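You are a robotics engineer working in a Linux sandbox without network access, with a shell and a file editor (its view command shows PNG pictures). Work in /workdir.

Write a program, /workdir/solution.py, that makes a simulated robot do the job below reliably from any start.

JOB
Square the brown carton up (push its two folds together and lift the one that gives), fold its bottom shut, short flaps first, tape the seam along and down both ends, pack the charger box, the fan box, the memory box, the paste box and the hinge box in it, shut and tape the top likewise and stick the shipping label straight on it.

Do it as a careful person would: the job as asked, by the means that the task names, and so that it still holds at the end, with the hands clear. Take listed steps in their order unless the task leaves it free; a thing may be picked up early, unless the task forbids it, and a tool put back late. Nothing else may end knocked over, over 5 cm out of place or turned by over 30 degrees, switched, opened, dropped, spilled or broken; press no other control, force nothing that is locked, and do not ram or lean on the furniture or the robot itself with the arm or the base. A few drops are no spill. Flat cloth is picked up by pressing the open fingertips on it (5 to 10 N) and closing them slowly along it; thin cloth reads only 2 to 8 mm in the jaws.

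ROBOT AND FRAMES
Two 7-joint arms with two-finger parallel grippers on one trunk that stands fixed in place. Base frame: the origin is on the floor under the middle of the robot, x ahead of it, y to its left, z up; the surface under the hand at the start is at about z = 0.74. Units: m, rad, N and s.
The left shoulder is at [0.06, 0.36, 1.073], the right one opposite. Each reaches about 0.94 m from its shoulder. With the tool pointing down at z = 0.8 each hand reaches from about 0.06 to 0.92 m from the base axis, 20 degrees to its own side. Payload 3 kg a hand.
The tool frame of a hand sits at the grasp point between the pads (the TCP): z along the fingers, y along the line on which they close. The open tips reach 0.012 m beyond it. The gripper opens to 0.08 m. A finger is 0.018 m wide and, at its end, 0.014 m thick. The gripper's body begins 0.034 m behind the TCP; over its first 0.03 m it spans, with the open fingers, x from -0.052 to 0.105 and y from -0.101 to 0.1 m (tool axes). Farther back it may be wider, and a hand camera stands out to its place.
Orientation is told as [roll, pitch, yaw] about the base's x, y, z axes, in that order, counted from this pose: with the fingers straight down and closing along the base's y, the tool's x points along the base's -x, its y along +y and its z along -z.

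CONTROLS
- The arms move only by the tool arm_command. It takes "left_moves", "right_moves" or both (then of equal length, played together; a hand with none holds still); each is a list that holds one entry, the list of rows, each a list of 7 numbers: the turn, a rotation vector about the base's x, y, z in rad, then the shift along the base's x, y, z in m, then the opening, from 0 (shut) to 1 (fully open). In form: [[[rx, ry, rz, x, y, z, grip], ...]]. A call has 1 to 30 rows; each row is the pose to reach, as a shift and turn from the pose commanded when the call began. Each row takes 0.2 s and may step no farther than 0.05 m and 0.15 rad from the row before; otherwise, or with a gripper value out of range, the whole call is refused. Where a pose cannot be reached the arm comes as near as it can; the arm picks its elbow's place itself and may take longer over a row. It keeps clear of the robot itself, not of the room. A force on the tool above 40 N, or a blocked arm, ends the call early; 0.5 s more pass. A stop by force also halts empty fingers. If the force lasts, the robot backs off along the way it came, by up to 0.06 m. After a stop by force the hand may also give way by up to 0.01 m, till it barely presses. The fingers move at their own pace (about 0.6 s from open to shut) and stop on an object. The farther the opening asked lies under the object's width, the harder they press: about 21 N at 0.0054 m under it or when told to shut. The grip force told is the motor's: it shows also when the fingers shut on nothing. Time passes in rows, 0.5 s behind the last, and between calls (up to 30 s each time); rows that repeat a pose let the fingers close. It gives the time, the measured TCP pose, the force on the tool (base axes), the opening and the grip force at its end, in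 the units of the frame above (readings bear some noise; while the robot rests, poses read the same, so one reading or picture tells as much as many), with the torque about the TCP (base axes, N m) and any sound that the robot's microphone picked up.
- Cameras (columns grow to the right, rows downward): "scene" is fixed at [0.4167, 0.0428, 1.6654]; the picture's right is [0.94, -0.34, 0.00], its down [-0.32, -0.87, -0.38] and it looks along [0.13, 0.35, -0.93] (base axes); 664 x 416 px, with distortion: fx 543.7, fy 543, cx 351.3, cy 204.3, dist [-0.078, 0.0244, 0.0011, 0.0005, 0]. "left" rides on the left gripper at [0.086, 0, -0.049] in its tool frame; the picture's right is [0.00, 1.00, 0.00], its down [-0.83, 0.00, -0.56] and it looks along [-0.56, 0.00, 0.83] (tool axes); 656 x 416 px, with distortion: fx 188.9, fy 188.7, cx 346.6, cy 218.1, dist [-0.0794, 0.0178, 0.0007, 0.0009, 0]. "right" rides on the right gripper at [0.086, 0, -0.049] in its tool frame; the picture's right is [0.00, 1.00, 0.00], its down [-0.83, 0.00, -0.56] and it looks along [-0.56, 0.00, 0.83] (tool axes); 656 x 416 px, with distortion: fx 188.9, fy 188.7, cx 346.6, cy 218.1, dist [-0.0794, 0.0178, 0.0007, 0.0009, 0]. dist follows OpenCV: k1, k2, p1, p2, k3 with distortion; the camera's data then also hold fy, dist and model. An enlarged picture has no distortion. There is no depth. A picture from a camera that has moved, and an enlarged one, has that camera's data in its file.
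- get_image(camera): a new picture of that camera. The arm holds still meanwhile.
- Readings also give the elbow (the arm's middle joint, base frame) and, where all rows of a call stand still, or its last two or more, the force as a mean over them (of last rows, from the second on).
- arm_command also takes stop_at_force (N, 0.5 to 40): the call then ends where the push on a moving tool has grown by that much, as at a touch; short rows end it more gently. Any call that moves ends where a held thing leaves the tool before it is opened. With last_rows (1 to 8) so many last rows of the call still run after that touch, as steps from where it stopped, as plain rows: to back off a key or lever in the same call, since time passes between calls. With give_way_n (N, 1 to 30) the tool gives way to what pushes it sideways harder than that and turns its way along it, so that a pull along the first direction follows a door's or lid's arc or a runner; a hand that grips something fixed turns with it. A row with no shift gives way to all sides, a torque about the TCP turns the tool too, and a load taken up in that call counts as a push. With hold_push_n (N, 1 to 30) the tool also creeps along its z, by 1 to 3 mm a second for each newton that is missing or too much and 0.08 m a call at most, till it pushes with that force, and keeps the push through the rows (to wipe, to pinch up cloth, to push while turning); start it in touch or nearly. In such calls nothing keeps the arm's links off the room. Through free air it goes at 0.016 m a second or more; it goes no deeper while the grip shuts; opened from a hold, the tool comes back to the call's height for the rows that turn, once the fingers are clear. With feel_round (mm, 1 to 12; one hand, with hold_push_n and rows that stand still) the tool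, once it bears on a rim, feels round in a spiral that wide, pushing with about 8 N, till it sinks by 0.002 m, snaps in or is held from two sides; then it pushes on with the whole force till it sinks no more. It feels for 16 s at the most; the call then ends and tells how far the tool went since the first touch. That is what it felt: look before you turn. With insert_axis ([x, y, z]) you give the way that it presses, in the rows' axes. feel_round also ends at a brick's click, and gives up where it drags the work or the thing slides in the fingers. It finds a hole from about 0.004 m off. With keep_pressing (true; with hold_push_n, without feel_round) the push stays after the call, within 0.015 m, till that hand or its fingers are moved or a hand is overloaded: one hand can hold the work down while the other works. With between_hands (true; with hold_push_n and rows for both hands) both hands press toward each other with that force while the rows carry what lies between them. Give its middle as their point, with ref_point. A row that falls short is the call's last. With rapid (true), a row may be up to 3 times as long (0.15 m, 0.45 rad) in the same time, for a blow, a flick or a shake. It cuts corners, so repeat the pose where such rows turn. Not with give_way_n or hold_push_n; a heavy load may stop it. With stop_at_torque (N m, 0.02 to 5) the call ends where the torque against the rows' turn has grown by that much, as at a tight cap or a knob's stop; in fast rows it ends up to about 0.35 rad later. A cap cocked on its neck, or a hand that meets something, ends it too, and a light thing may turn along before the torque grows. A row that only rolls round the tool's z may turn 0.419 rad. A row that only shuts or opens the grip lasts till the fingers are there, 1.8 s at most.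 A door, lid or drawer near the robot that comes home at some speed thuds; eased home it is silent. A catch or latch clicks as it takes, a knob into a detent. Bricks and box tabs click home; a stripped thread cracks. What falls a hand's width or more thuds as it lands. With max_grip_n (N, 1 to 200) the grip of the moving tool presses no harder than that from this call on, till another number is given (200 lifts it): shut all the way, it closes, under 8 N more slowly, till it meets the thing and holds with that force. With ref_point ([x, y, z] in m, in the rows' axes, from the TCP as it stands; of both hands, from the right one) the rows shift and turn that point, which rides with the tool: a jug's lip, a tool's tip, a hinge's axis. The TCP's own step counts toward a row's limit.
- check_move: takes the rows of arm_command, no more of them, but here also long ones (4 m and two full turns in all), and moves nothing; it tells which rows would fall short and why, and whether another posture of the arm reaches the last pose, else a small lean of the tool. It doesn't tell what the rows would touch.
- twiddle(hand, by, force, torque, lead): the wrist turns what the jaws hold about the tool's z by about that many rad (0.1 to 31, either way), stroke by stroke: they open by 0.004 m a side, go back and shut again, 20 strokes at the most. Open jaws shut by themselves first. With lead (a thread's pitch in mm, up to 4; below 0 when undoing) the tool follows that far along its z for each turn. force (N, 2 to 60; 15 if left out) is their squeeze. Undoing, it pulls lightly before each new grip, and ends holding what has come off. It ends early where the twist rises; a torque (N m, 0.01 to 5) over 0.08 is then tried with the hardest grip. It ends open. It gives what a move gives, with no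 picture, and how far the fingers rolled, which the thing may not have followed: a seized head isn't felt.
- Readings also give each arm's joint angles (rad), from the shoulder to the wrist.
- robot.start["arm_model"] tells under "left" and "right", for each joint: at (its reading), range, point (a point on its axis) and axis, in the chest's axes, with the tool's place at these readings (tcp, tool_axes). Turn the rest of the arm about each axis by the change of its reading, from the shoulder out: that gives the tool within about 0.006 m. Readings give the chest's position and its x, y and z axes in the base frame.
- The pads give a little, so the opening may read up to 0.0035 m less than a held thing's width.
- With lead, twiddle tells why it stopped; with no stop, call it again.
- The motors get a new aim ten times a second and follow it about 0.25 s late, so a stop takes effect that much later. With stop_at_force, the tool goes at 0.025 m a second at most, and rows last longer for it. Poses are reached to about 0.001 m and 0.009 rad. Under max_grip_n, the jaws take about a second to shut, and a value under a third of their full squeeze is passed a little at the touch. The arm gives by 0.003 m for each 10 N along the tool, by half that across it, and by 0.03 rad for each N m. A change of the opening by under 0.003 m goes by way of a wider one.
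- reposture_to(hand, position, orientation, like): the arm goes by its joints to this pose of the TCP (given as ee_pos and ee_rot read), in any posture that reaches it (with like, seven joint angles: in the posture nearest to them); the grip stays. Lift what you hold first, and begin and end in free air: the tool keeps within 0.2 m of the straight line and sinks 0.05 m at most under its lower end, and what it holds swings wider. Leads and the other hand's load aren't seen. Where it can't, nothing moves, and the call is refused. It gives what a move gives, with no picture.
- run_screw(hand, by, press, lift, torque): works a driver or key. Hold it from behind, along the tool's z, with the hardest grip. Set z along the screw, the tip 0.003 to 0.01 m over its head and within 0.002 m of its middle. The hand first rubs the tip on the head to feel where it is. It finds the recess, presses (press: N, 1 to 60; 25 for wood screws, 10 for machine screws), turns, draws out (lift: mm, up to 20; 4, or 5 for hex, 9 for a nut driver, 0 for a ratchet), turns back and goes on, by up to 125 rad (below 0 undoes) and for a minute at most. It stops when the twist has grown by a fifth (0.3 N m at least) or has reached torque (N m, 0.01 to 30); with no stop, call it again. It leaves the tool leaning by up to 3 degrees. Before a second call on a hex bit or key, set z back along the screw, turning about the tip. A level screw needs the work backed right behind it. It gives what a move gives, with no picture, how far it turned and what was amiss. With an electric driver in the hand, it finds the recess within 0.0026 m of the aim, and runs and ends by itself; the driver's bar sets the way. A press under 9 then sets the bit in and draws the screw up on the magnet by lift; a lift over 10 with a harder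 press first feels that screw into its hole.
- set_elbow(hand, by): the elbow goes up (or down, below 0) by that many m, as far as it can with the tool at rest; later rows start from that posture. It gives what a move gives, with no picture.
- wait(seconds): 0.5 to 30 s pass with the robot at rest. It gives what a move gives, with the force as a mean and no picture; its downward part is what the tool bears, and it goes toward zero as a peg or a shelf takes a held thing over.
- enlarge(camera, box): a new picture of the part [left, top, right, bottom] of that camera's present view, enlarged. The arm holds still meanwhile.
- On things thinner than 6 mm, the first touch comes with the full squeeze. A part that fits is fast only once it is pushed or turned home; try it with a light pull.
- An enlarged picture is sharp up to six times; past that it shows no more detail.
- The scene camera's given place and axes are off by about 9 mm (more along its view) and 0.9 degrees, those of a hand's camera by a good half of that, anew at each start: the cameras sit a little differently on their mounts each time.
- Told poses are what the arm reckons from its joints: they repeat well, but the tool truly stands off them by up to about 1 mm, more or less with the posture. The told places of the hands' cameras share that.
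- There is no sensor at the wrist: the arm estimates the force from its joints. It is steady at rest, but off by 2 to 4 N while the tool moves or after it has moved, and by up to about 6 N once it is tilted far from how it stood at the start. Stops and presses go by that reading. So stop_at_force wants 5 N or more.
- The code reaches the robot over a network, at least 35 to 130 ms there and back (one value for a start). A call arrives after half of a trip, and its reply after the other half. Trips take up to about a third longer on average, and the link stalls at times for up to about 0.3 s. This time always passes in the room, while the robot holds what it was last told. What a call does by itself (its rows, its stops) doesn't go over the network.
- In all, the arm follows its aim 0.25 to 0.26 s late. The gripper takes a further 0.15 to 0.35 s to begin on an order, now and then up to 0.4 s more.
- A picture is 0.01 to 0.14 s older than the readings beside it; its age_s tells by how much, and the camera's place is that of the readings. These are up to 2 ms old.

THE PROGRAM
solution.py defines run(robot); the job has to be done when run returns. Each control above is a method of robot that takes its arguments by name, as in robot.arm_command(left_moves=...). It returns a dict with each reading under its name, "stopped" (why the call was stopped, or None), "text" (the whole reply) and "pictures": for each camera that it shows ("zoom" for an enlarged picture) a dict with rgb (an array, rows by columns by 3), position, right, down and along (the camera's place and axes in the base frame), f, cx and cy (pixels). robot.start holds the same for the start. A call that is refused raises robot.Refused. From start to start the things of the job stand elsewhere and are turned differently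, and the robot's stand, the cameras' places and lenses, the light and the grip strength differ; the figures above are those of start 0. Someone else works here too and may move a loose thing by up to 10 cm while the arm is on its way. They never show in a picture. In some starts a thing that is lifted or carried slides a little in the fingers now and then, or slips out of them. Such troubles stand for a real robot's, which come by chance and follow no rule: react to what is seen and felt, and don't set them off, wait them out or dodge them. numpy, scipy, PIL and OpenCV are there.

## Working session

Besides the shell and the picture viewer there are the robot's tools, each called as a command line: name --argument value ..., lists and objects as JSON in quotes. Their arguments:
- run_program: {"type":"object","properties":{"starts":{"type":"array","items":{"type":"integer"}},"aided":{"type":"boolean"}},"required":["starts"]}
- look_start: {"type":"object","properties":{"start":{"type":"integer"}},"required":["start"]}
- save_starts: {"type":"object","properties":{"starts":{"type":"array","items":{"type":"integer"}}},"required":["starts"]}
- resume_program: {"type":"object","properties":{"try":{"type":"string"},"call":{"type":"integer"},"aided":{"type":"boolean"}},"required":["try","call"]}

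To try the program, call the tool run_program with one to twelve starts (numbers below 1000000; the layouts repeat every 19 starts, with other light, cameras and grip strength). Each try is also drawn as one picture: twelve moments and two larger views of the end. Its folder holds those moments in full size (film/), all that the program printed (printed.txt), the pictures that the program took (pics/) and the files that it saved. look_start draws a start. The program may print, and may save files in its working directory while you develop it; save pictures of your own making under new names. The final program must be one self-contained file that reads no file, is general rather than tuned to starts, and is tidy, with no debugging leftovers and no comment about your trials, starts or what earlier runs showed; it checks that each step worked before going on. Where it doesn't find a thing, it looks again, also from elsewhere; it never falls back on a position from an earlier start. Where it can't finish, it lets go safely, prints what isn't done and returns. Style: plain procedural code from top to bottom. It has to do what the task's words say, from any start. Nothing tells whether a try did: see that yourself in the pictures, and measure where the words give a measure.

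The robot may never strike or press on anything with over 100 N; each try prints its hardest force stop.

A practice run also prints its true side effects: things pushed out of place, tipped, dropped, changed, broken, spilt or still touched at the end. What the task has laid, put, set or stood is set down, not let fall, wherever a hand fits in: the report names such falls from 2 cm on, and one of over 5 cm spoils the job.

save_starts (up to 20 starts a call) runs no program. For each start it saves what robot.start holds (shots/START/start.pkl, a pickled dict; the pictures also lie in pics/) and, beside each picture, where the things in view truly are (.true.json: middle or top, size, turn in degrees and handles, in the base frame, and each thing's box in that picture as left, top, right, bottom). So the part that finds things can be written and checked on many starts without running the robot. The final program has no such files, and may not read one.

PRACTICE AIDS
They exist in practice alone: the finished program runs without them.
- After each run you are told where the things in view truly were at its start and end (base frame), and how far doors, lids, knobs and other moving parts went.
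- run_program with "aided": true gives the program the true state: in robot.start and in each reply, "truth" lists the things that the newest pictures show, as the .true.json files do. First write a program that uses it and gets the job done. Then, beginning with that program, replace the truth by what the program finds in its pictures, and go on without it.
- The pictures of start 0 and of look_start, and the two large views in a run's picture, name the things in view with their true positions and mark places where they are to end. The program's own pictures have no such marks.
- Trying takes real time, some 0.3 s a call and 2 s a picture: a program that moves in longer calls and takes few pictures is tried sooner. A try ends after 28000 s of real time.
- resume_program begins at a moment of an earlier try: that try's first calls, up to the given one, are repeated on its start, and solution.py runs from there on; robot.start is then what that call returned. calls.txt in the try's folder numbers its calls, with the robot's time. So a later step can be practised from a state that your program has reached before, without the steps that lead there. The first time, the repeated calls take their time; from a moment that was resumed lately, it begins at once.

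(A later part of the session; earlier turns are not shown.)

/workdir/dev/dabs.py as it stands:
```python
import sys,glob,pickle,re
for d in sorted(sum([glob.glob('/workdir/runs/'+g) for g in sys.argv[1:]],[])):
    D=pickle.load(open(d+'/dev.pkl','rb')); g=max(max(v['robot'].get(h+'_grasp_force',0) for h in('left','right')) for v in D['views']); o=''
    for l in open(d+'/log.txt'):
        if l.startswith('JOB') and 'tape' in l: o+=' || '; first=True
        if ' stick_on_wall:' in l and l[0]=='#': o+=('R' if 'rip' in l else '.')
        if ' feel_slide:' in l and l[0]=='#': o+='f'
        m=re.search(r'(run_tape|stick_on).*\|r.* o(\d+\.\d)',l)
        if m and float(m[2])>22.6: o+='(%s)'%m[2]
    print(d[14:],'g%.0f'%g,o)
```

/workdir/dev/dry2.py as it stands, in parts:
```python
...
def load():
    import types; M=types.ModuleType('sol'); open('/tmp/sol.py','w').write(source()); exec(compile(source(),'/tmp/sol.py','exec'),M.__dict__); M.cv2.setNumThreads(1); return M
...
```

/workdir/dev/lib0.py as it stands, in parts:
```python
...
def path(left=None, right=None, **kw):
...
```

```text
truly, at the end (base frame, m): brown carton middle [0.449, 0.203, 0.787], turned 14.0 degrees; shipping label middle [0.46, 0.166, 0.835], turned -76.0 degrees; brown carton back top flap middle [0.478, 0.091, 0.833], turned to 90.2 degrees (shut 90.0, open 0.0); brown carton left top flap middle [0.397, 0.111, 0.829], turned to 90.0 degrees (shut 90.0, open 0.0); brown carton front top flap middle [0.459, 0.166, 0.833], turned to 90.3 degrees (shut 90.0, open 0.0); brown carton back wall middle [0.488, 0.054, 0.787], turned to 90.4 degrees (shut 90.0, open 0.0); label feeder middle [0.452, 0.461, 0.777], turned -84.0 degrees; brown carton right top flap middle [0.54, 0.146, 0.829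], turned to 90.0 degrees (shut 90.0, open 0.0); brown carton left wall middle [0.36, 0.101, 0.787], turned to 89.6 degrees (shut 90.0, open 0.0); red tape gun middle [0.551, -0.099, 0.769], turned 9.0 degrees
truly, parts that move: brown carton back top flap turns from 90 (shut) to 0 (open) degrees: 0 at the start, -80.8 to 90.3 on the way, 90.2 at the end; brown carton left bottom flap turns from 90 (shut) to 0 (open) degrees: 0 at the start, 0 to 149.7 on the way, 89.7 at the end; brown carton back wall turns from 90 (shut) to 0 (open) degrees: 178 at the start, 45 to 178 on the way, 90.4 at the end; brown carton left wall turns from 90 (shut) to 0 (open) degrees: 2 at the start, 2 to 135 on the way, 89.6 at the end; brown carton front top flap turns from 90 (shut) to 0 (open) degrees: 0 at the start, -81.2 to 90.3 on the way, 90.3 at the end; brown carton front bottom flap turns from 90 (shut) to 0 (open) degrees: 0 at the start, -0.9 to 90.3 on the way, 90 at the end; brown carton left top flap turns from 90 (shut) to 0 (open) degrees: 0 at the start, -89.7 to 139 on the way, 90 at the end; brown carton back bottom flap turns from 90 (shut) to 0 (open) degrees: 0 at the start, -0.2 to 90.4 on the way, 90 at the end
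Trouble in taping the top: the roller does not meet the seam.
The carton is packed, taped and labelled.

start 127: the program ran to its end; ended at 942 s after 410 calls; force stops 0; side effects: none; picture: runs/074_start127/film.png
truly, at the start (base frame, m): brown carton middle [0.477, 0.163, 0.742], turned -69.0 degrees; charger box middle [0.714, 0.407, 0.755], turned -72.0 degrees; brown carton inside top [0.44, 0.149, 0.818], turned -69.0 degrees; fan box middle [0.739, 0.223, 0.751], turned -98.0 degrees; memory box middle [0.667, 0.14, 0.749], turned -83.0 degrees; paste box middle [0.739, 0.103, 0.752], turned -70.0 degrees; hinge box middle [0.735, -0.014, 0.752], turned 29.0 degrees; shipping label middle [0.48, 0.459, 0.815], turned -92.0 degrees; label feeder middle [0.506, 0.458, 0.777], turned -92.0 degrees; red tape gun middle [0.552, -0.161, 0.769], turned 10.0 degrees; brown carton back top flap middle [0.609, 0.054, 0.751], turned to 0.0 degrees (shut 90.0, open 0.0); brown carton left top flap middle [0.538, 0.225, 0.748], turned to 0.0 degrees (shut 90.0, open 0.0); brown carton back wall middle [0.531, 0.024, 0.751], turned to 178.0 degrees (shut 90.0, open 0.0); brown carton left wall middle [0.464, 0.196, 0.748], turned to 2.0 degrees (shut 90.0, open 0.0); brown carton right bottom flap middle [0.47, -0.038, 0.744], turned to -0.0 degrees (shut 90.0, open 0.0); red plug middle [0.578, -0.311, 0.745], turned -90.0 degrees
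truly, at the end (base frame, m): brown carton middle [0.473, 0.179, 0.787], turned 12.0 degrees; shipping label middle [0.48, 0.142, 0.835], turned -78.0 degrees; brown carton front top flap middle [0.481, 0.142, 0.833], turned to 90.3 degrees (shut 90.0, open 0.0); brown carton back top flap middle [0.5, 0.067, 0.833], turned to 90.3 degrees (shut 90.0, open 0.0); brown carton right top flap middle [0.563, 0.119, 0.829], turned to 90.0 degrees (shut 90.0, open 0.0); brown carton left top flap middle [0.418, 0.089, 0.829], turned to 90.0 degrees (shut 90.0, open 0.0); brown carton back wall middle [0.508, 0.029, 0.787], turned to 90.8 degrees (shut 90.0, open 0.0); red tape gun middle [0.55, -0.158, 0.769], turned 10.0 degrees; label feeder middle [0.506, 0.458, 0.777], turned -92.0 degrees; brown carton left wall middle [0.381, 0.08, 0.787], turned to 89.2 degrees (shut 90.0, open 0.0)
truly, parts that move: brown carton back top flap turns from 90 (shut) to 0 (open) degrees: 0 at the start, -80.7 to 90.3 on the way, 90.3 at the end; brown carton left top flap turns from 90 (shut) to 0 (open) degrees: 0 at the start, -89.8 to 139.1 on the way, 90 at the end; brown carton back wall turns from 90 (shut) to 0 (open) degrees: 178 at the start, 45 to 178 on the way, 90.8 at the end; brown carton left wall turns from 90 (shut) to 0 (open) degrees: 2 at the start, 2 to 135 on the way, 89.2 at the end; brown carton right bottom flap turns from 90 (shut) to 0 (open) degrees: -0 at the start, -0 to 150.8 on the way, 89.7 at the end; brown carton front top flap turns from 90 (shut) to 0 (open) degrees: 0 at the start, -81.7 to 90.3 on the way, 90.3 at the end; brown carton left bottom flap turns from 90 (shut) to 0 (open) degrees: 0 at the start, 0 to 147.4 on the way, 89.7 at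 the end; brown carton back bottom flap turns from 90 (shut) to 0 (open) degrees: 0 at the start, -0.3 to 90.3 on the way, 90 at the end
The carton is packed, taped and labelled.

start 128: the program ran to its end; ended at 942 s after 406 calls; force stops 0; side effects: none; picture: runs/074_start128/film.png
truly, at the start (base frame, m): brown carton middle [0.513, 0.265, 0.742], turned -90.0 degrees; charger box middle [0.713, 0.407, 0.755], turned -103.0 degrees; brown carton inside top [0.473, 0.265, 0.818], turned -90.0 degrees; fan box middle [0.735, 0.283, 0.751], turned 148.0 degrees; memory box middle [0.698, 0.185, 0.749], turned -89.0 degrees; paste box middle [0.698, 0.1, 0.752], turned -2.0 degrees; hinge box middle [0.715, 0.028, 0.752], turned 21.0 degrees; shipping label middle [0.523, 0.49, 0.815], turned -90.0 degrees; red tape gun middle [0.552, -0.111, 0.769], turned 10.0 degrees; label feeder middle [0.549, 0.49, 0.777], turned -90.0 degrees; brown carton right bottom flap middle [0.433, 0.08, 0.744], turned to -0.0 degrees (shut 90.0, open 0.0); brown carton back wall middle [0.513, 0.115, 0.751], turned to 178.0 degrees (shut 90.0, open 0.0); brown carton back bottom flap middle [0.429, 0.115, 0.751], turned to 0.0 degrees (shut 90.0, open 0.0); brown carton right top flap middle [0.593, 0.08, 0.744], turned to -0.0 degrees (shut 90.0, open 0.0); brown carton left bottom flap middle [0.433, 0.3, 0.748], turned to 0.0 degrees (shut 90.0, open 0.0); brown carton left wall middle [0.513, 0.3, 0.748], turned to 2.0 degrees (shut 90.0, open 0.0)
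truly, at the end (base frame, m): brown carton middle [0.467, 0.219, 0.787], turned 13.0 degrees; shipping label middle [0.478, 0.18, 0.835], turned -77.0 degrees; brown carton back top flap middle [0.494, 0.107, 0.833], turned to 90.3 degrees (shut 90.0, open 0.0); brown carton front top flap middle [0.475, 0.182, 0.833], turned to 90.3 degrees (shut 90.0, open 0.0); brown carton left top flap middle [0.413, 0.128, 0.829], turned to 90.8 degrees (shut 90.0, open 0.0); brown carton back wall middle [0.503, 0.07, 0.787], turned to 90.5 degrees (shut 90.0, open 0.0); brown carton right top flap middle [0.557, 0.161, 0.829], turned to 90.4 degrees (shut 90.0, open 0.0); red tape gun middle [0.555, -0.108, 0.769], turned 10.0 degrees; label feeder middle [0.549, 0.49, 0.777], turned -90.0 degrees; brown carton left wall middle [0.376, 0.119, 0.787], turned to 89.5 degrees (shut 90.0, open 0.0); brown carton right wall middle [0.594, 0.17, 0.787], turned to 89.5 degrees (shut 90.0, open 0.0)
truly, parts that move: brown carton right bottom flap turns from 90 (shut) to 0 (open) degrees: -0 at the start, -0 to 148 on the way, 89.7 at the end; brown carton back wall turns from 90 (shut) to 0 (open) degrees: 178 at the start, 45 to 178 on the way, 90.5 at the end; brown carton back bottom flap turns from 90 (shut) to 0 (open) degrees: 0 at the start, -0.2 to 90.3 on the way, 90 at the end; brown carton right top flap turns from 90 (shut) to 0 (open) degrees: -0 at the start, -90 to 146.4 on the way, 90.4 at the end; brown carton left bottom flap turns from 90 (shut) to 0 (open) degrees: 0 at the start, 0 to 147.8 on the way, 89.7 at the end; brown carton left wall turns from 90 (shut) to 0 (open) degrees: 2 at the start, 2 to 135 on the way, 89.5 at the end; brown carton left top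 flap turns from 90 (shut) to 0 (open) degrees: 0 at the start, -90.1 to 149.8 on the way, 90.8 at the end; brown carton front bottom flap turns from 90 (shut) to 0 (open) degrees: 0 at the start, -0.6 to 90.3 on the way, 90 at the end
The carton is packed, taped and labelled.

start 129: the program ran to its end; ended at 934 s after 421 calls; force stops 0; side effects: none; picture: runs/074_start129/film.png
truly, at the start (base frame, m): brown carton middle [0.516, 0.147, 0.742], turned -112.0 degrees; charger box middle [0.734, 0.405, 0.755], turned 30.0 degrees; brown carton inside top [0.479, 0.162, 0.818], turned -112.0 degrees; fan box middle [0.739, 0.249, 0.751], turned 142.0 degrees; memory box middle [0.719, 0.146, 0.749], turned 80.0 degrees; paste box middle [0.737, 0.062, 0.752], turned -5.0 degrees; hinge box middle [0.643, 0.0, 0.752], turned 90.0 degrees; shipping label middle [0.53, 0.406, 0.815], turned -84.0 degrees; label feeder middle [0.556, 0.409, 0.777], turned -84.0 degrees; brown carton back wall middle [0.46, 0.008, 0.751], turned to 178.0 degrees (shut 90.0, open 0.0); brown carton right wall middle [0.446, -0.024, 0.744], turned to 2.0 degrees (shut 90.0, open 0.0); brown carton back bottom flap middle [0.382, 0.04, 0.751], turned to 0.0 degrees (shut 90.0, open 0.0); brown carton right bottom flap middle [0.372, 0.006, 0.744], turned to -0.0 degrees (shut 90.0, open 0.0); brown carton right top flap middle [0.52, -0.054, 0.744], turned to -0.0 degrees (shut 90.0, open 0.0); brown carton back top flap middle [0.537, -0.023, 0.751], turned to 0.0 degrees (shut 90.0, open 0.0); brown carton left bottom flap middle [0.455, 0.21, 0.748], turned to 0.0 degrees (shut 90.0, open 0.0)
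truly, at the end (base frame, m): brown carton middle [0.473, 0.166, 0.787], turned 11.0 degrees; shipping label middle [0.483, 0.126, 0.835], turned -79.0 degrees; brown carton back top flap middle [0.499, 0.054, 0.833], turned to 90.3 degrees (shut 90.0, open 0.0); brown carton front top flap middle [0.48, 0.129, 0.833], turned to 90.3 degrees (shut 90.0, open 0.0); brown carton left top flap middle [0.418, 0.077, 0.829], turned to 90.1 degrees (shut 90.0, open 0.0); brown carton back wall middle [0.507, 0.016, 0.787], turned to 91.4 degrees (shut 90.0, open 0.0); brown carton right top flap middle [0.562, 0.105, 0.829], turned to 90.0 degrees (shut 90.0, open 0.0); label feeder middle [0.556, 0.409, 0.777], turned -84.0 degrees; red tape gun middle [0.554, -0.161, 0.769], turned 10.0 degrees; brown carton left wall middle [0.38, 0.069, 0.787], turned to 88.6 degrees (shut 90.0, open 0.0); brown carton right wall middle [0.599, 0.113, 0.787], turned to 88.6 degrees (shut 90.0, open 0.0); brown carton back bottom flap middle [0.499, 0.054, 0.742], turned to 90.0 degrees (shut 90.0, open 0.0)
truly, parts that move: brown carton back wall turns from 90 (shut) to 0 (open) degrees: 178 at the start, 45 to 178 on the way, 91.4 at the end; brown carton right wall turns from 90 (shut) to 0 (open) degrees: 2 at the start, 2 to 135 on the way, 88.6 at the end; brown carton back bottom flap turns from 90 (shut) to 0 (open) degrees: 0 at the start, -0.7 to 90.3 on the way, 90 at the end; brown carton right bottom flap turns from 90 (shut) to 0 (open) degrees: -0 at the start, -0 to 146.6 on the way, 89.7 at the end; brown carton right top flap turns from 90 (shut) to 0 (open) degrees: -0 at the start, -90.2 to 146.4 on the way, 90 at the end; brown carton back top flap turns from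 90 (shut) to 0 (open) degrees: 0 at the start, -81.2 to 90.3 on the way, 90.3 at the end; brown carton left bottom flap turns from 90 (shut) to 0 (open) degrees: 0 at the start, 0 to 155.9 on the way, 89.7 at the end; brown carton left wall turns from 90 (shut) to 0 (open) degrees: 2 at the start, 2 to 135 on the way, 88.6 at the end
Trouble in packing the memory box: the fingers meet something at the memory box.
The carton is packed, taped and labelled.

start 130: the program ran to its end; ended at 961 s after 422 calls; force stops 0; side effects: none; picture: runs/074_start130/film.png
truly, at the start (base frame, m): charger box middle [0.657, 0.416, 0.755], turned -121.0 degrees; brown carton inside top [0.423, 0.265, 0.818], turned -90.0 degrees; fan box middle [0.648, 0.285, 0.751], turned -88.0 degrees; memory box middle [0.633, 0.174, 0.749], turned -121.0 degrees; paste box middle [0.648, 0.1, 0.752], turned -2.0 degrees; hinge box middle [0.648, 0.035, 0.752], turned 0.0 degrees; shipping label middle [0.473, 0.49, 0.815], turned -90.0 degrees; label feeder middle [0.499, 0.49, 0.777], turned -90.0 degrees; red tape gun middle [0.502, -0.111, 0.769], turned 10.0 degrees; brown carton right top flap middle [0.543, 0.08, 0.744], turned to -0.0 degrees (shut 90.0, open 0.0); brown carton back top flap middle [0.547, 0.115, 0.751], turned to 0.0 degrees (shut 90.0, open 0.0); brown carton right wall middle [0.463, 0.08, 0.744], turned to 2.0 degrees (shut 90.0, open 0.0); brown carton left bottom flap middle [0.383, 0.3, 0.748], turned to 0.0 degrees (shut 90.0, open 0.0); brown carton left wall middle [0.463, 0.3, 0.748], turned to 2.0 degrees (shut 90.0, open 0.0); brown carton back wall middle [0.463, 0.115, 0.751], turned to 178.0 degrees (shut 90.0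, open 0.0); brown carton front bottom flap middle [0.379, 0.265, 0.742], turned to 0.0 degrees (shut 90.0, open 0.0)
truly, at the end (base frame, m): brown carton middle [0.472, 0.229, 0.787], turned 12.0 degrees; shipping label middle [0.484, 0.19, 0.835], turned -79.0 degrees; brown carton front top flap middle [0.48, 0.192, 0.833], turned to 90.3 degrees (shut 90.0, open 0.0); brown carton back top flap middle [0.497, 0.116, 0.833], turned to 90.3 degrees (shut 90.0, open 0.0); brown carton left top flap middle [0.416, 0.139, 0.829], turned to 90.0 degrees (shut 90.0, open 0.0); brown carton right top flap middle [0.561, 0.169, 0.829], turned to 90.0 degrees (shut 90.0, open 0.0); red tape gun middle [0.504, -0.109, 0.769], turned 10.0 degrees; brown carton back wall middle [0.505, 0.079, 0.787], turned to 90.5 degrees (shut 90.0, open 0.0); label feeder middle [0.499, 0.49, 0.777], turned -90.0 degrees; brown carton left wall middle [0.379, 0.131, 0.787], turned to 89.5 degrees (shut 90.0, open 0.0)
truly, parts that move: brown carton right top flap turns from 90 (shut) to 0 (open) degrees: -0 at the start, -90.2 to 146.5 on the way, 90 at the end; brown carton back top flap turns from 90 (shut) to 0 (open) degrees: 0 at the start, -81.1 to 90.3 on the way, 90.3 at the end; brown carton right wall turns from 90 (shut) to 0 (open) degrees: 2 at the start, 2 to 135 on the way, 89.5 at the end; brown carton left bottom flap turns from 90 (shut) to 0 (open) degrees: 0 at the start, 0 to 150.4 on the way, 89.7 at the end; brown carton left wall turns from 90 (shut) to 0 (open) degrees: 2 at the start, 2 to 135 on the way, 89.5 at the end; brown carton back wall turns from 90 (shut) to 0 (open) degrees: 178 at the start, 45 to 178 on the way, 90.5 at the end; brown carton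 front bottom flap turns from 90 (shut) to 0 (open) degrees: 0 at the start, -0.5 to 90.4 on the way, 90 at the end; brown carton left top flap turns from 90 (shut) to 0 (open) degrees: 0 at the start, -89.9 to 139.1 on the way, 90 at the end
Trouble in packing the fan box: the jaws do not close on the fan box.
The carton is packed, taped and labelled.

start 131: the program ran to its end; ended at 1000 s after 421 calls; force stops 0; side effects: none; picture: runs/074_start131/film.png
truly, at the start (base frame, m): charger box middle [0.768, 0.398, 0.755], turned 93.0 degrees; brown carton inside top [0.587, 0.218, 0.818], turned -87.0 degrees; fan box middle [0.803, 0.243, 0.751], turned -81.0 degrees; memory box middle [0.815, 0.129, 0.749], turned 178.0 degrees; paste box middle [0.813, 0.059, 0.752], turned -15.0 degrees; hinge box middle [0.827, -0.002, 0.752], turned 1.0 degrees; shipping label middle [0.596, 0.428, 0.815], turned -90.0 degrees; yellow lead middle [0.569, -0.466, 0.743]; brown carton left bottom flap middle [0.546, 0.251, 0.748], turned to 0.0 degrees (shut 90.0, open 0.0); label feeder middle [0.622, 0.428, 0.777], turned -90.0 degrees; red lead middle [0.569, -0.342, 0.743]; blue plug middle [0.678, -0.559, 0.744], turned -90.0 degrees; yellow plug middle [0.68, -0.497, 0.746], turned -90.0 degrees; brown carton front bottom flap middle [0.543, 0.216, 0.742], turned to 0.0 degrees (shut 90.0, open 0.0); yellow plug middle [0.68, -0.435, 0.746], turned -90.0 degrees; brown carton left wall middle [0.625, 0.255, 0.748], turned to 2.0 degrees (shut 90.0, open 0.0)
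truly, at the end (base frame, m): brown carton middle [0.544, 0.126, 0.787], turned 12.0 degrees; shipping label middle [0.555, 0.088, 0.835], turned -76.0 degrees; brown carton back top flap middle [0.569, 0.013, 0.833], turned to 90.2 degrees (shut 90.0, open 0.0); brown carton front top flap middle [0.552, 0.089, 0.833], turned to 90.3 degrees (shut 90.0, open 0.0); brown carton left top flap middle [0.488, 0.035, 0.829], turned to 90.0 degrees (shut 90.0, open 0.0); brown carton back wall middle [0.577, -0.024, 0.787], turned to 90.0 degrees (shut 90.0, open 0.0); brown carton right top flap middle [0.632, 0.067, 0.829], turned to 90.0 degrees (shut 90.0, open 0.0); red tape gun middle [0.653, -0.159, 0.769], turned 10.0 degrees; label feeder middle [0.622, 0.428, 0.777], turned -90.0 degrees; brown carton left wall middle [0.451, 0.027, 0.787], turned to 90.0 degrees (shut 90.0, open 0.0); brown carton right wall middle [0.67, 0.075, 0.787], turned to 90.0 degrees (shut 90.0, open 0.0); red plug middle [0.678, -0.311, 0.745], turned -90.0 degrees
truly, parts that move: brown carton left bottom flap turns from 90 (shut) to 0 (open) degrees: 0 at the start, 0 to 147.6 on the way, 89.7 at the end; brown carton front bottom flap turns from 90 (shut) to 0 (open) degrees: 0 at the start, -0.5 to 90.3 on the way, 90 at the end; brown carton left wall turns from 90 (shut) to 0 (open) degrees: 2 at the start, 2 to 135 on the way, 90 at the end; brown carton left top flap turns from 90 (shut) to 0 (open) degrees: 0 at the start, -89.7 to 139 on the way, 90 at the end; brown carton back bottom flap turns from 90 (shut) to 0 (open) degrees: 0 at the start, -0.4 to 90.3 on the way, 90 at the end; brown carton front top flap turns from 90 (shut) to 0 (open) degrees: 0 at the start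, -80.4 to 90.3 on the way, 90.3 at the end; brown carton right bottom flap turns from 90 (shut) to 0 (open) degrees: -0 at the start, -0 to 148.6 on the way, 89.7 at the end; brown carton back wall turns from 90 (shut) to 0 (open) degrees: 178 at the start, 45 to 178 on the way, 90 at the end
The carton is packed, taped and labelled.
```

View /workdir/runs/074_start126/film.png

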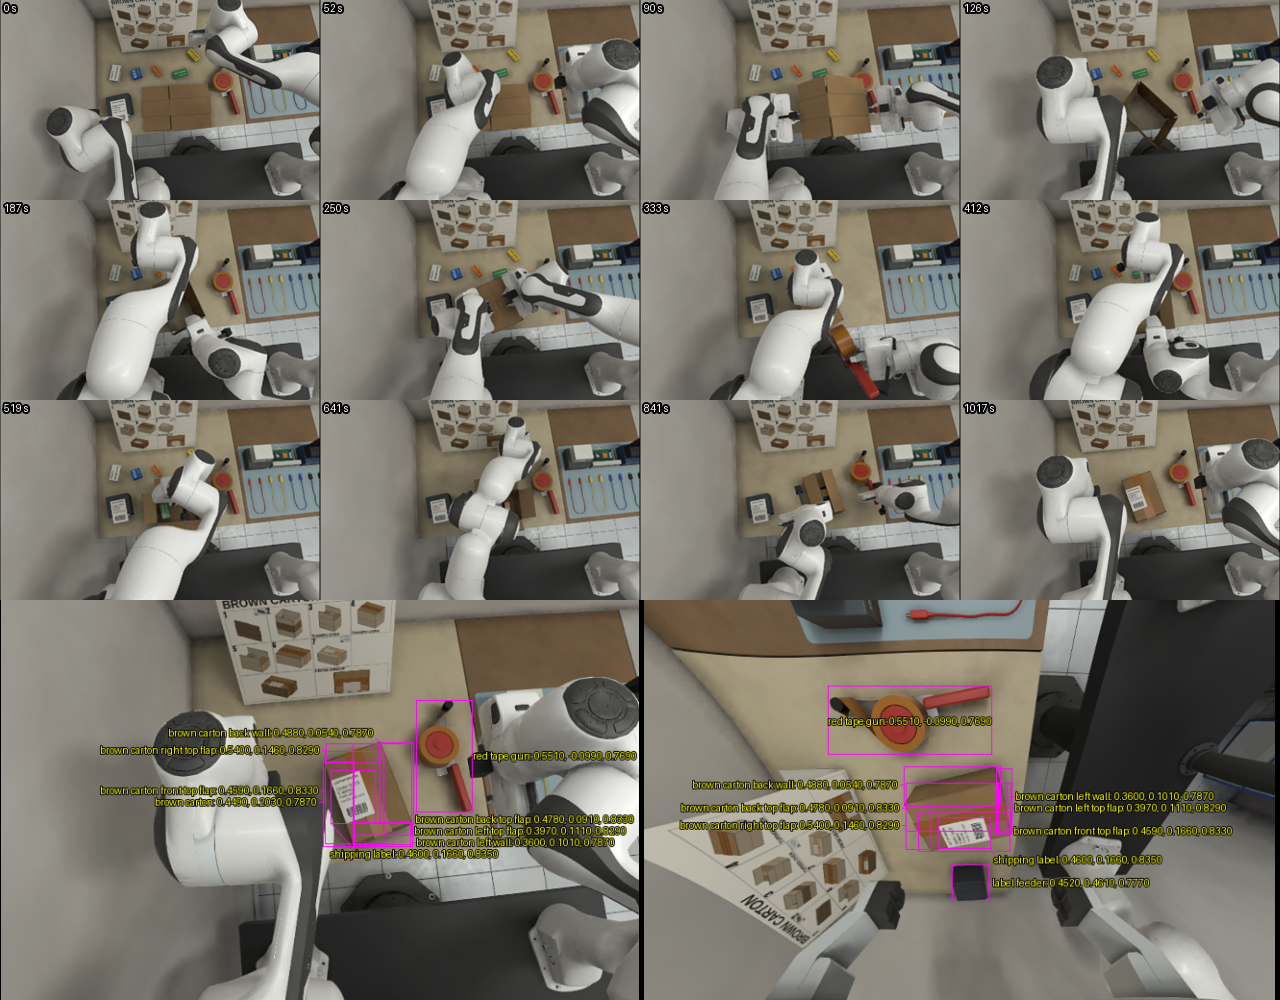

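View /workdir/runs/074_start123/film.png

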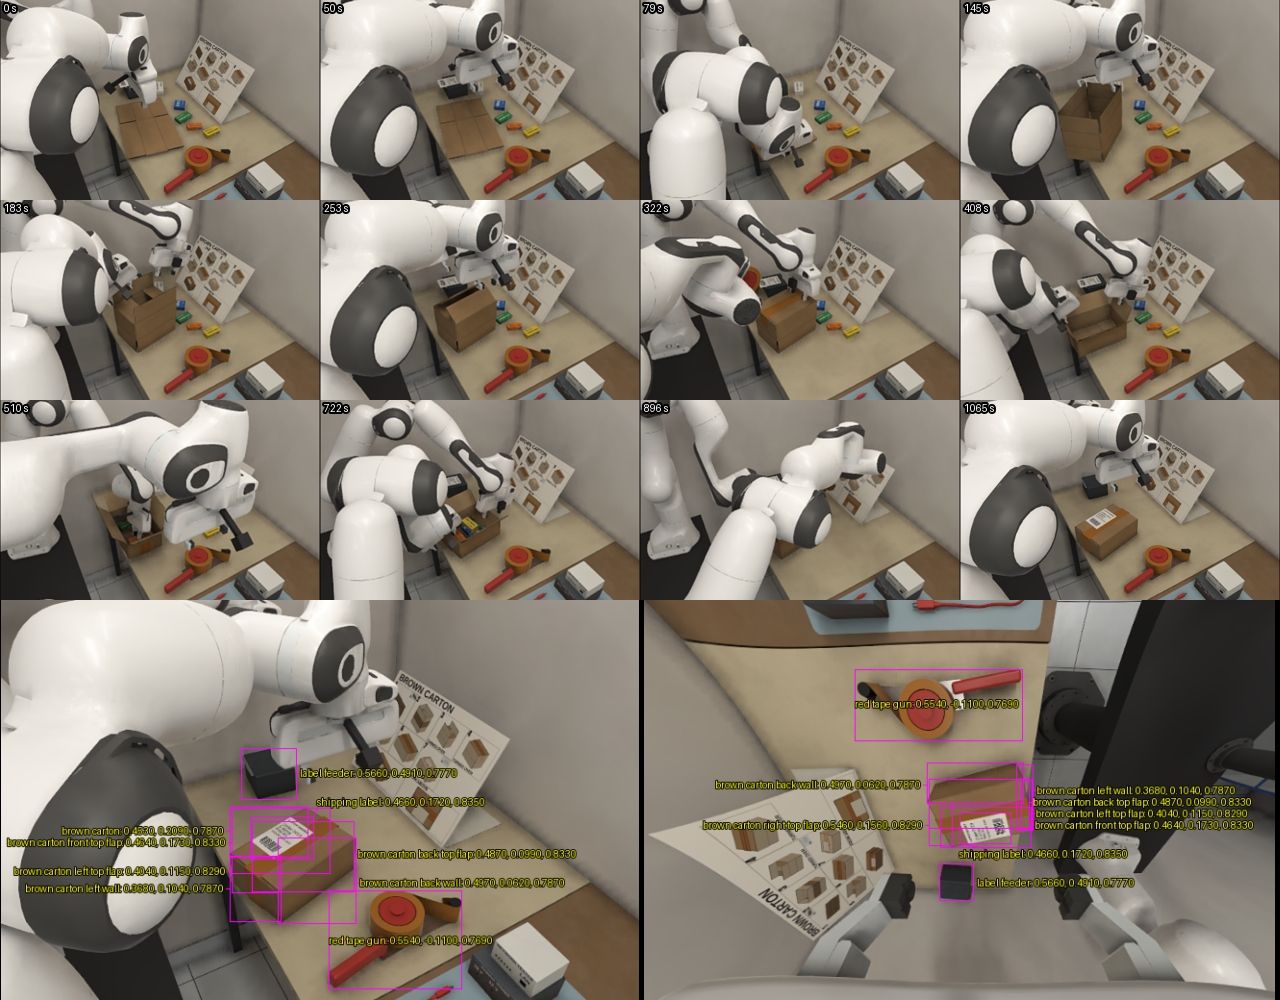

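```bash
cd /workdir && cat dev/sol/55_tape.py
```

```text
# ---------------------------------------------------------------- the tape gun

# The grip and the tool's axes in the gun's frame: for work, with the hand turned round, and from the side plate's side.
# The handle's end lies against the hand, so the gun cannot droop.
WORK_HOLD = vec(-0.04, -0.017, 0.003), turn(Y, -19) @ DOWN
TURNED_HOLD = vec(-0.085, -0.017, 0.003), turn(Y, -22) @ turn(Z, 180) @ DOWN
PLATE_HOLD = vec(-0.085, -0.017, -0.003), turn(X, 180) @ TURNED_HOLD[1]


def gun_grip(hand, hold, place, height, opening, speed=0.2):
    """A hand that high over its hold on the gun that lies at a place."""
    (point, tool), (middle, lying) = hold, gun_frame(*place[3:])
    return placed(place, {hand: (middle + lying @ point + height * Z, lying @ tool, opening), "speed": speed})[0]


def gun_lift(hand, hold, place, opening):
    return [gun_grip(hand, hold, place, height, opening, speed) for height, speed in ((0.02, 0.04), (0.12, 0.1), (0.26, 0.2))]


def gun_opening(hold):
    """The opening that leaves the handle play on both sides."""
    return (np.abs(hold[1][:, 1]) @ (0.018, GUN_HANDLE, 0.02) + 0.026) / 0.08


def take_gun(hand, hold):
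    opening = gun_opening(hold)
    descent = gun_lift(hand, hold, PLACES["gun"], opening)[::-1]
    prepare(*descent, but=["gun"])
    follow(dict(descent[1], speed=0.2))
    place = look_closely("gun", hand)
    follow(gun_grip(hand, hold, place, 0.03, opening, 0.1))
    follow(gun_grip(hand, hold, place, 0, opening, 0.025), stop_at_force=12)
    set_grip(0, hand)
    require(ROBOT[hand + "_opening"] > GUN_HANDLE / 2, "the jaws miss the gun's handle")
    LIFTED.setdefault("gun", place)
    lift = gun_lift(hand, hold, place, 0)
    for steps in (lift[:1], lift[1:]):
        follow(*steps)
        require(holds(hand, GUN_HANDLE), "the gun does not stay in the fingers")


def lay_gun(hand, hold):
    """Lays the gun where it was first taken from."""
    place = LIFTED["gun"]
    descent = [gun_grip(hand, hold, place, height, 0, speed)
               for height, speed in ((0.26, 0.15), (0.045, 0.15), (0.02, 0.025), (0.002, 0.012), (-0.018, 0.005))]
    prepare(*descent[:3], but=["gun"])
    follow(descent[1])
    follow(*descent[2:], stop_at_force=8)
    require(holds(hand, GUN_HANDLE), "the gun slipped out of the fingers")
    set_grip(0.6, hand)
    PLACES["gun"] = LIFTED.pop("gun")
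    follow(*gun_lift(hand, hold, place, 0.6))


def pass_gun(giver, taker):
    """Passes the gun, nose down, from a hand on the side of its plate to the other hand."""
    def holding(hand, back, opening):
        (point, tool), hanging = PLATE_HOLD if hand == giver else WORK_HOLD, axes(SIDE[taker] * Y, -Z)
        return {hand: (vec(0.48, 0, 1.2) + hanging @ (point - back * tool[:, 2]), hanging @ tool, opening), "speed": 0.05}

    prepare({**holding(giver, 0, 0), **holding(taker, 0.14, 0.8)}, holding(taker, 0, 0.8), holding(giver, 0.14, 0.8))
    follow(holding(taker, 0, 0.8), stop_at_force=12)
    set_grip(0, taker)
    require(holds(taker, GUN_HANDLE), "the second hand misses the gun's handle")
    set_grip(0.8, giver)
    follow(holding(giver, 0.14, 0.8))
    park(giver)


def tip_gun():
    """Takes a gun that stands on edge by its reel and tips it over onto its plate."""
    def tipping(tool, angle, back, opening):
        rolled = turn(X, -side * angle)
        return placed(place, {"left": (edge + rolled @ (top - edge + back * Z), rolled @ tool, opening)})[0]["left"]

    place = PLACES["gun"]
    side, tape = np.sign(sin(place[3])), gun_parts(*place[3:])[0]
    top, edge = vec(*tape.mean(0)[:2], tape[:, 2].max() - 0.018), side * GUN_WIDTH / 2 * Y
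    keys = [*[(0, back, 1) for back in np.linspace(0.21, 0, 8)], *[(angle, 0, 0.65) for angle in (0, 0, 0, 17, 34, 50)],
            *[(50, back, 1) for back in (0, 0, 0, 0.04)], (30, 0.08, 1), (10, 0.14, 1), (0, 0.21, 1)]
    ways = list(itertools.product((0, 180), (0, -20, 20)))
    paths = [[tipping(turn(Z, yaw) @ turn(Y, tilt) @ DOWN, *key) for key in keys] for yaw, tilt in ways]
    _, hand, best = roomiest(paths, [abs(tilt) / 10 for _, tilt in ways], "gun", *BOXES)
    require(hand, "no hand reaches the gun")
    steps = [{hand: pose, "speed": 0.05} for pose in paths[best]]
    park(OTHER[hand])
    prepare(*steps, but=["gun"])
    follow(*steps)


def return_gun():
    """Lays a gun that fell back in its place, right side up; where room is short, the jaws take it askew."""
    for _ in range(TRIES):
        require(locate("gun", sum((look(*pose) for pose in LOOKS), [])), "the gun is not to be seen")
        if abs(cos(PLACES["gun"][3])) > 0.5:
            break
        tip_gun()
    ways = [(hold, (hold[0], turn(Z, yaw) @ turn(X, roll) @ hold[1]), (hold is TURNED_HOLD) + (abs(yaw) + abs(roll)) / 10)
            for hold in ([WORK_HOLD, TURNED_HOLD] if cos(PLACES["gun"][3]) > 0 else [PLATE_HOLD])
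            for yaw, roll in itertools.product((0, -12, 12, -25, 25), repeat=2)]
    paths = [[gun_grip("left", askew_hold, PLACES["gun"], height, gun_opening(askew_hold))["left"]
              for height in np.linspace(0.26, 0.005, 12)] for _, askew_hold, _ in ways]
    _, hand, best = roomiest(paths, [cost for *_, cost in ways], "gun", *BOXES)
    require(hand, "no hand reaches the gun")
    hold, askew_hold, _ = ways[best]
    park(OTHER[hand])
    take_gun(hand, askew_hold)
    if hold is PLATE_HOLD:
        pass_gun(hand, OTHER[hand])
        hand, hold = OTHER[hand], WORK_HOLD
    lay_gun(hand, hold)


# ---------------------------------------------------------------- taping

def seam_end(end, side):
    """The far (1) or near (-1) end of the seam."""
    return vec(side * (INNER[0] / 2 + CARD), 0, HINGE[end]["long"] + CARD / 2)


def rolling(point, normal, lean, force, speed=0.04, slide=0):
    """A step that presses the roller on a point of a face, with the handle raised by lean toward the robot.

    Slide is how far the gun sits forward in the jaws; give is how far the arm yields to the force.
    """
    (grip, tool), gun = WORK_HOLD, axes(-Y, vec(cos(lean), 0, -sin(lean)))
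    arm = gun @ (grip - GUN_ROLLER - slide * X)
    lever = np.cross(Y, arm)
    give = force * (0.0004 * normal + 0.03 * lever * (lever @ normal))
    return {"right": (point + ROLLER * normal - give + arm, gun @ tool, 0), "speed": speed, "give": give}


def dab_steps(end, side, depth, force):
    """Steps that roll along an end wall to a depth and press there briefly."""
    return [rolling(seam_end(end, side) - depth * Z, side * X, DAB_LEAN[side], press, speed)
            for press, speed in ((2, 0.03), (force, 0.2), (force, 0.2), (2, 0.2))]


def tape_steps(end, slide=0):
    """Steps that hold the flaps shut, go to the far wall, over its edge, along the seam and away from the near wall.

    The roller passes the edges without pressing, lest it catch.
    """
    far, near, backward = seam_end(end, 1), seam_end(end, -1), turn(Z, 180) @ DOWN

    def holding(x, lean, opening):
        return [{"left": fingertip(vec(x, 0, far[2] + height), Z, turn(Y, -lean) @ backward, opening), "speed": speed}
                for height, speed in ((0.06, 0.2), (0.012, 0.08), (-0.005, 0.012))]

    def aside(x, y, height):
        return {"left": (vec(x, y, far[2] + height), turn(Y, 130 * y - 5) @ backward, 0.55)}

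    approach = [aside(-0.04, 0.06, 0.14), *holding(-0.085, 20, 0.55), rolling(far + (0.035, 0, 0.06), X, 90, 0, 0.2),
                rolling(far + (0.015, 0, -DABS[0]), X, 90, 0, 0.2)]
    over = [rolling(far + (0.008, 0, 0.012), Z, 90, 0), rolling(far + (-0.012, 0, 0.012), Z, 88, 0)]
    along = [rolling(far - 0.012 * X, Z, 88, 9, 0.015, slide), rolling(far - 0.05 * X, Z, 88, 11, 0.04, slide),
             {"left": shifted(approach[3]["left"], vec(-0.005, 0.02, 0.025))}, aside(-0.06, 0.12, 0.07), aside(0, 0.2, 0.09),
             *[rolling(far - (0.05 + 0.167 * k) * X, Z, 88 - 52 * k, 11 - 2 * k, 0.05, slide) for k in np.arange(1, 7) / 6],
             aside(0.06, 0.2, 0.09), *holding(0.07, -10, 0.75),
             rolling(near + (-0.005, 0, 0.004), -X, 32, 0, 0.04, slide), rolling(near + (-0.005, 0, -DABS[1]), -X, 28, 0, 0.04, slide)]
    away = [rolling(near + (-0.015, 0, -DABS[0]), -X, 36, 0), rolling(near + (-0.015, 0, 0.08), -X, 45, 0, 0.12)]
    return approach, over, along, away


def stick_on_wall(end, side, shift):
    """Presses the tape on an end wall at each depth, ever harder till it is heard to run."""
    place = moved(PLACES[end], shift)
    for depth, force in itertools.product(DABS[::side], (7, 10, 13, 17)):
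        if (end, side, depth) not in TAPED:
            heard("rip")
            follow(*placed(place, *dab_steps(end, side, depth - shift[2], force)))
            if heard("rip"):
                TAPED.add((end, side, depth))
    require(any((end, side, depth) in TAPED for depth in DABS), "the tape does not take on an end wall")


def feel_slide(end):
    """Presses the roller on the seam; tells from the arm's yielding how far the gun sits forward in the jaws."""
    slide, (grip, hold) = 0, WORK_HOLD
    for _ in range(TRIES + 1):
        (step,) = placed(PLACES[end], tape_steps(end, slide)[2][0])
        follow(step)
        position, tool = pose_now("right")
        lag = position - AIM["right"][0] + (tool - AIM["right"][1]) @ hold.T @ (GUN_ROLLER - grip)
        slide += lag[2] - step["give"][2]
        if lag[2] > step["give"][2] / 2:
            return slide
    raise Trouble("the roller does not meet the seam")


def run_tape(end):
    """Lays one strip up the far wall, along the seam and down the near wall, and breaks it off."""
    place = PLACES[end]
    approach, over, _, away = tape_steps(end)
    follow(*placed(place, *approach))
    stick_on_wall(end, 1, 0 * X)
    follow(*placed(place, *over))
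    slide = feel_slide(end)
    along = placed(place, *tape_steps(end, slide)[2])
    for stretch, steps in (("start", along[:2]), ("rest", along[2:])):
        require(ROBOT["right_opening"] < GUN_HANDLE + 0.0015, "the gun has turned in the jaws")
        follow(*steps)
        require(heard("rip") or (end, stretch) in TAPED, "the tape does not run along the seam")
        TAPED.add((end, stretch))
    stick_on_wall(end, -1, -slide * turn(Y, DAB_LEAN[-1])[:, 0])
    follow(*placed(place, *away))


def tape_shut(end):
    if "gun" in LIFTED:
        return_gun()
    if not locate("gun", find(end)):
        find("gun")
    place = PLACES[end]
    steps = placed(place, *sum(tape_steps(end), []))
    prepare(steps[0])
    take_gun("right", WORK_HOLD)
    home = dict(gun_lift("right", WORK_HOLD, LIFTED["gun"], 0)[-1], speed=0.15)
    try:
        if (end, -1, DABS[0]) not in TAPED:
            prepare({**steps[0], "right": AIM["right"]}, *steps, home, but=["gun"])
            run_tape(end)
    finally:
        outward = turn(Z, place[2])[:, 0] * np.sign(AIM["right"][0][0] - place[0])
        rise = max(TABLE + HINGE[end]["long"] + 0.24 - AIM["right"][0][2], 0)
        follow({"right": shifted(AIM["right"], rise * (Z + 0.2 * outward)), "speed": 0.08},
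               {"left": shifted(AIM["left"], 0.08 * Z)}, {"left": shifted(AIM["left"], vec(0, 0.12, 0.15))})
        if holds("right", GUN_HANDLE):
            follow(home)
            lay_gun("right", WORK_HOLD)
    PLACES[end] = vec(*place[:4], 90, 90, 90, 90)
    require(flaps_show(find(end), end, "long", AJAR) < 0.5, "the tape does not hold the flaps")
```

```bash
cd /workdir && cat dev/tab.py; ls runs/074_start126/pics | tail -44 | grep png | tr '\n' ' '; cat runs/074_start126/pics/$(ls runs/074_start126/pics | grep json | tail -1)
```

```text
"""tab.py RUNGLOB [x y yaw top]: rectify end walls in the zoom pictures; 2 px per mm, lines each 10 mm"""
import sys,glob,json,pickle,numpy as np,cv2
sys.path.insert(0,'/workdir/dev'); import rv
ims=[]; M=rv.load()
for d in sorted(glob.glob('/workdir/runs/'+sys.argv[1])):
    R=rv.Run(d.split('/')[-1],M)
    for v in R.D['views']:
        if 'zoom' not in v['file'] or 'inspect' not in v['where']: continue
        end='top' if 'top' in v['places'] else 'bottom'; P=v['places'][end]; top=M.HINGE[end]['long']+.00175; c=v['pic']
        side=np.sign((np.array(c['position'])-M.at(P,(0,0,0)))@M.turn(M.Z,P[2])[:,0])
        y,z=np.meshgrid(np.arange(-.05,.085,.0005),np.arange(.012,-.1,-.0005)); G=M.at(P,np.dstack([0*y+side*.1135,side*-y,top+z]))-c['position']
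        w=G@c['along']; im=cv2.remap(cv2.imread(v['file']),(c['cx']+c['f']*(G@c['right'])/w).astype('f'),(c['cy']+c['f']*(G@c['down'])/w).astype('f'),1)
        im=cv2.convertScaleAbs(im,alpha=1.5); im[24::20,::6]=255; cv2.putText(im,'%s %s %s'%(d.split('start')[1],end,'far' if side>0 else 'near'),(2,218),0,.5,(0,255,255)); ims.append(im)
ims+=[0*ims[0]]*(-len(ims)%4 if len(ims)>4 else 0)
cv2.imwrite('/workdir/v/a.png',np.vstack([np.hstack(ims[k:k+4]) for k in range(0,len(ims),4)]))
```

```bash
cd /workdir && python3 dev/dabs.py '070_*' | cut -c1-200 | head -24; python3 - <<'EOF'
import glob,pickle,os
for d in sorted(glob.glob('/workdir/runs/0[4-7]*')):
    try: D=pickle.load(open(d+'/dev.pkl','rb'))
    except Exception: continue
    files=sorted(f for f in glob.glob(d+'/pics/*.png') if not os.path.basename(f).startswith('000'))[-len(D['views']):]
    for v,f in zip(D['views'],files):
        r=v['robot']
        if v['camera']=='right' and .016<r.get('right_opening',1)<.0235 and r.get('right_grasp_force',0)>5: print(f[14:],v['where'][:40],r['right_opening'])
EOF
```

```text
070_start105 g25  || RRfRR || RRfRR
070_start107 g24  || RRfRR || RRfRR
070_start110 g21  || RRfRR || RRfRR
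070_start111 g34  || RRfRR || RRfRR
070_start112 g25  || RRfRR || RRfRR
070_start113 g41  || RRfRR || RRfRR
070_start114 g33 
070_start115 g21  || RRfRR || RRfRR
070_start116 g23  || RRfRR || RRfRR
070_start117 g41  || RRfRR || RRfRR
040_start9/pics/124_right.png tape_shut:14 0.022
041_start9/pics/122_right.png let_go:1 0.022
043_start9/pics/146_right.png let_go:1 0.0228
```

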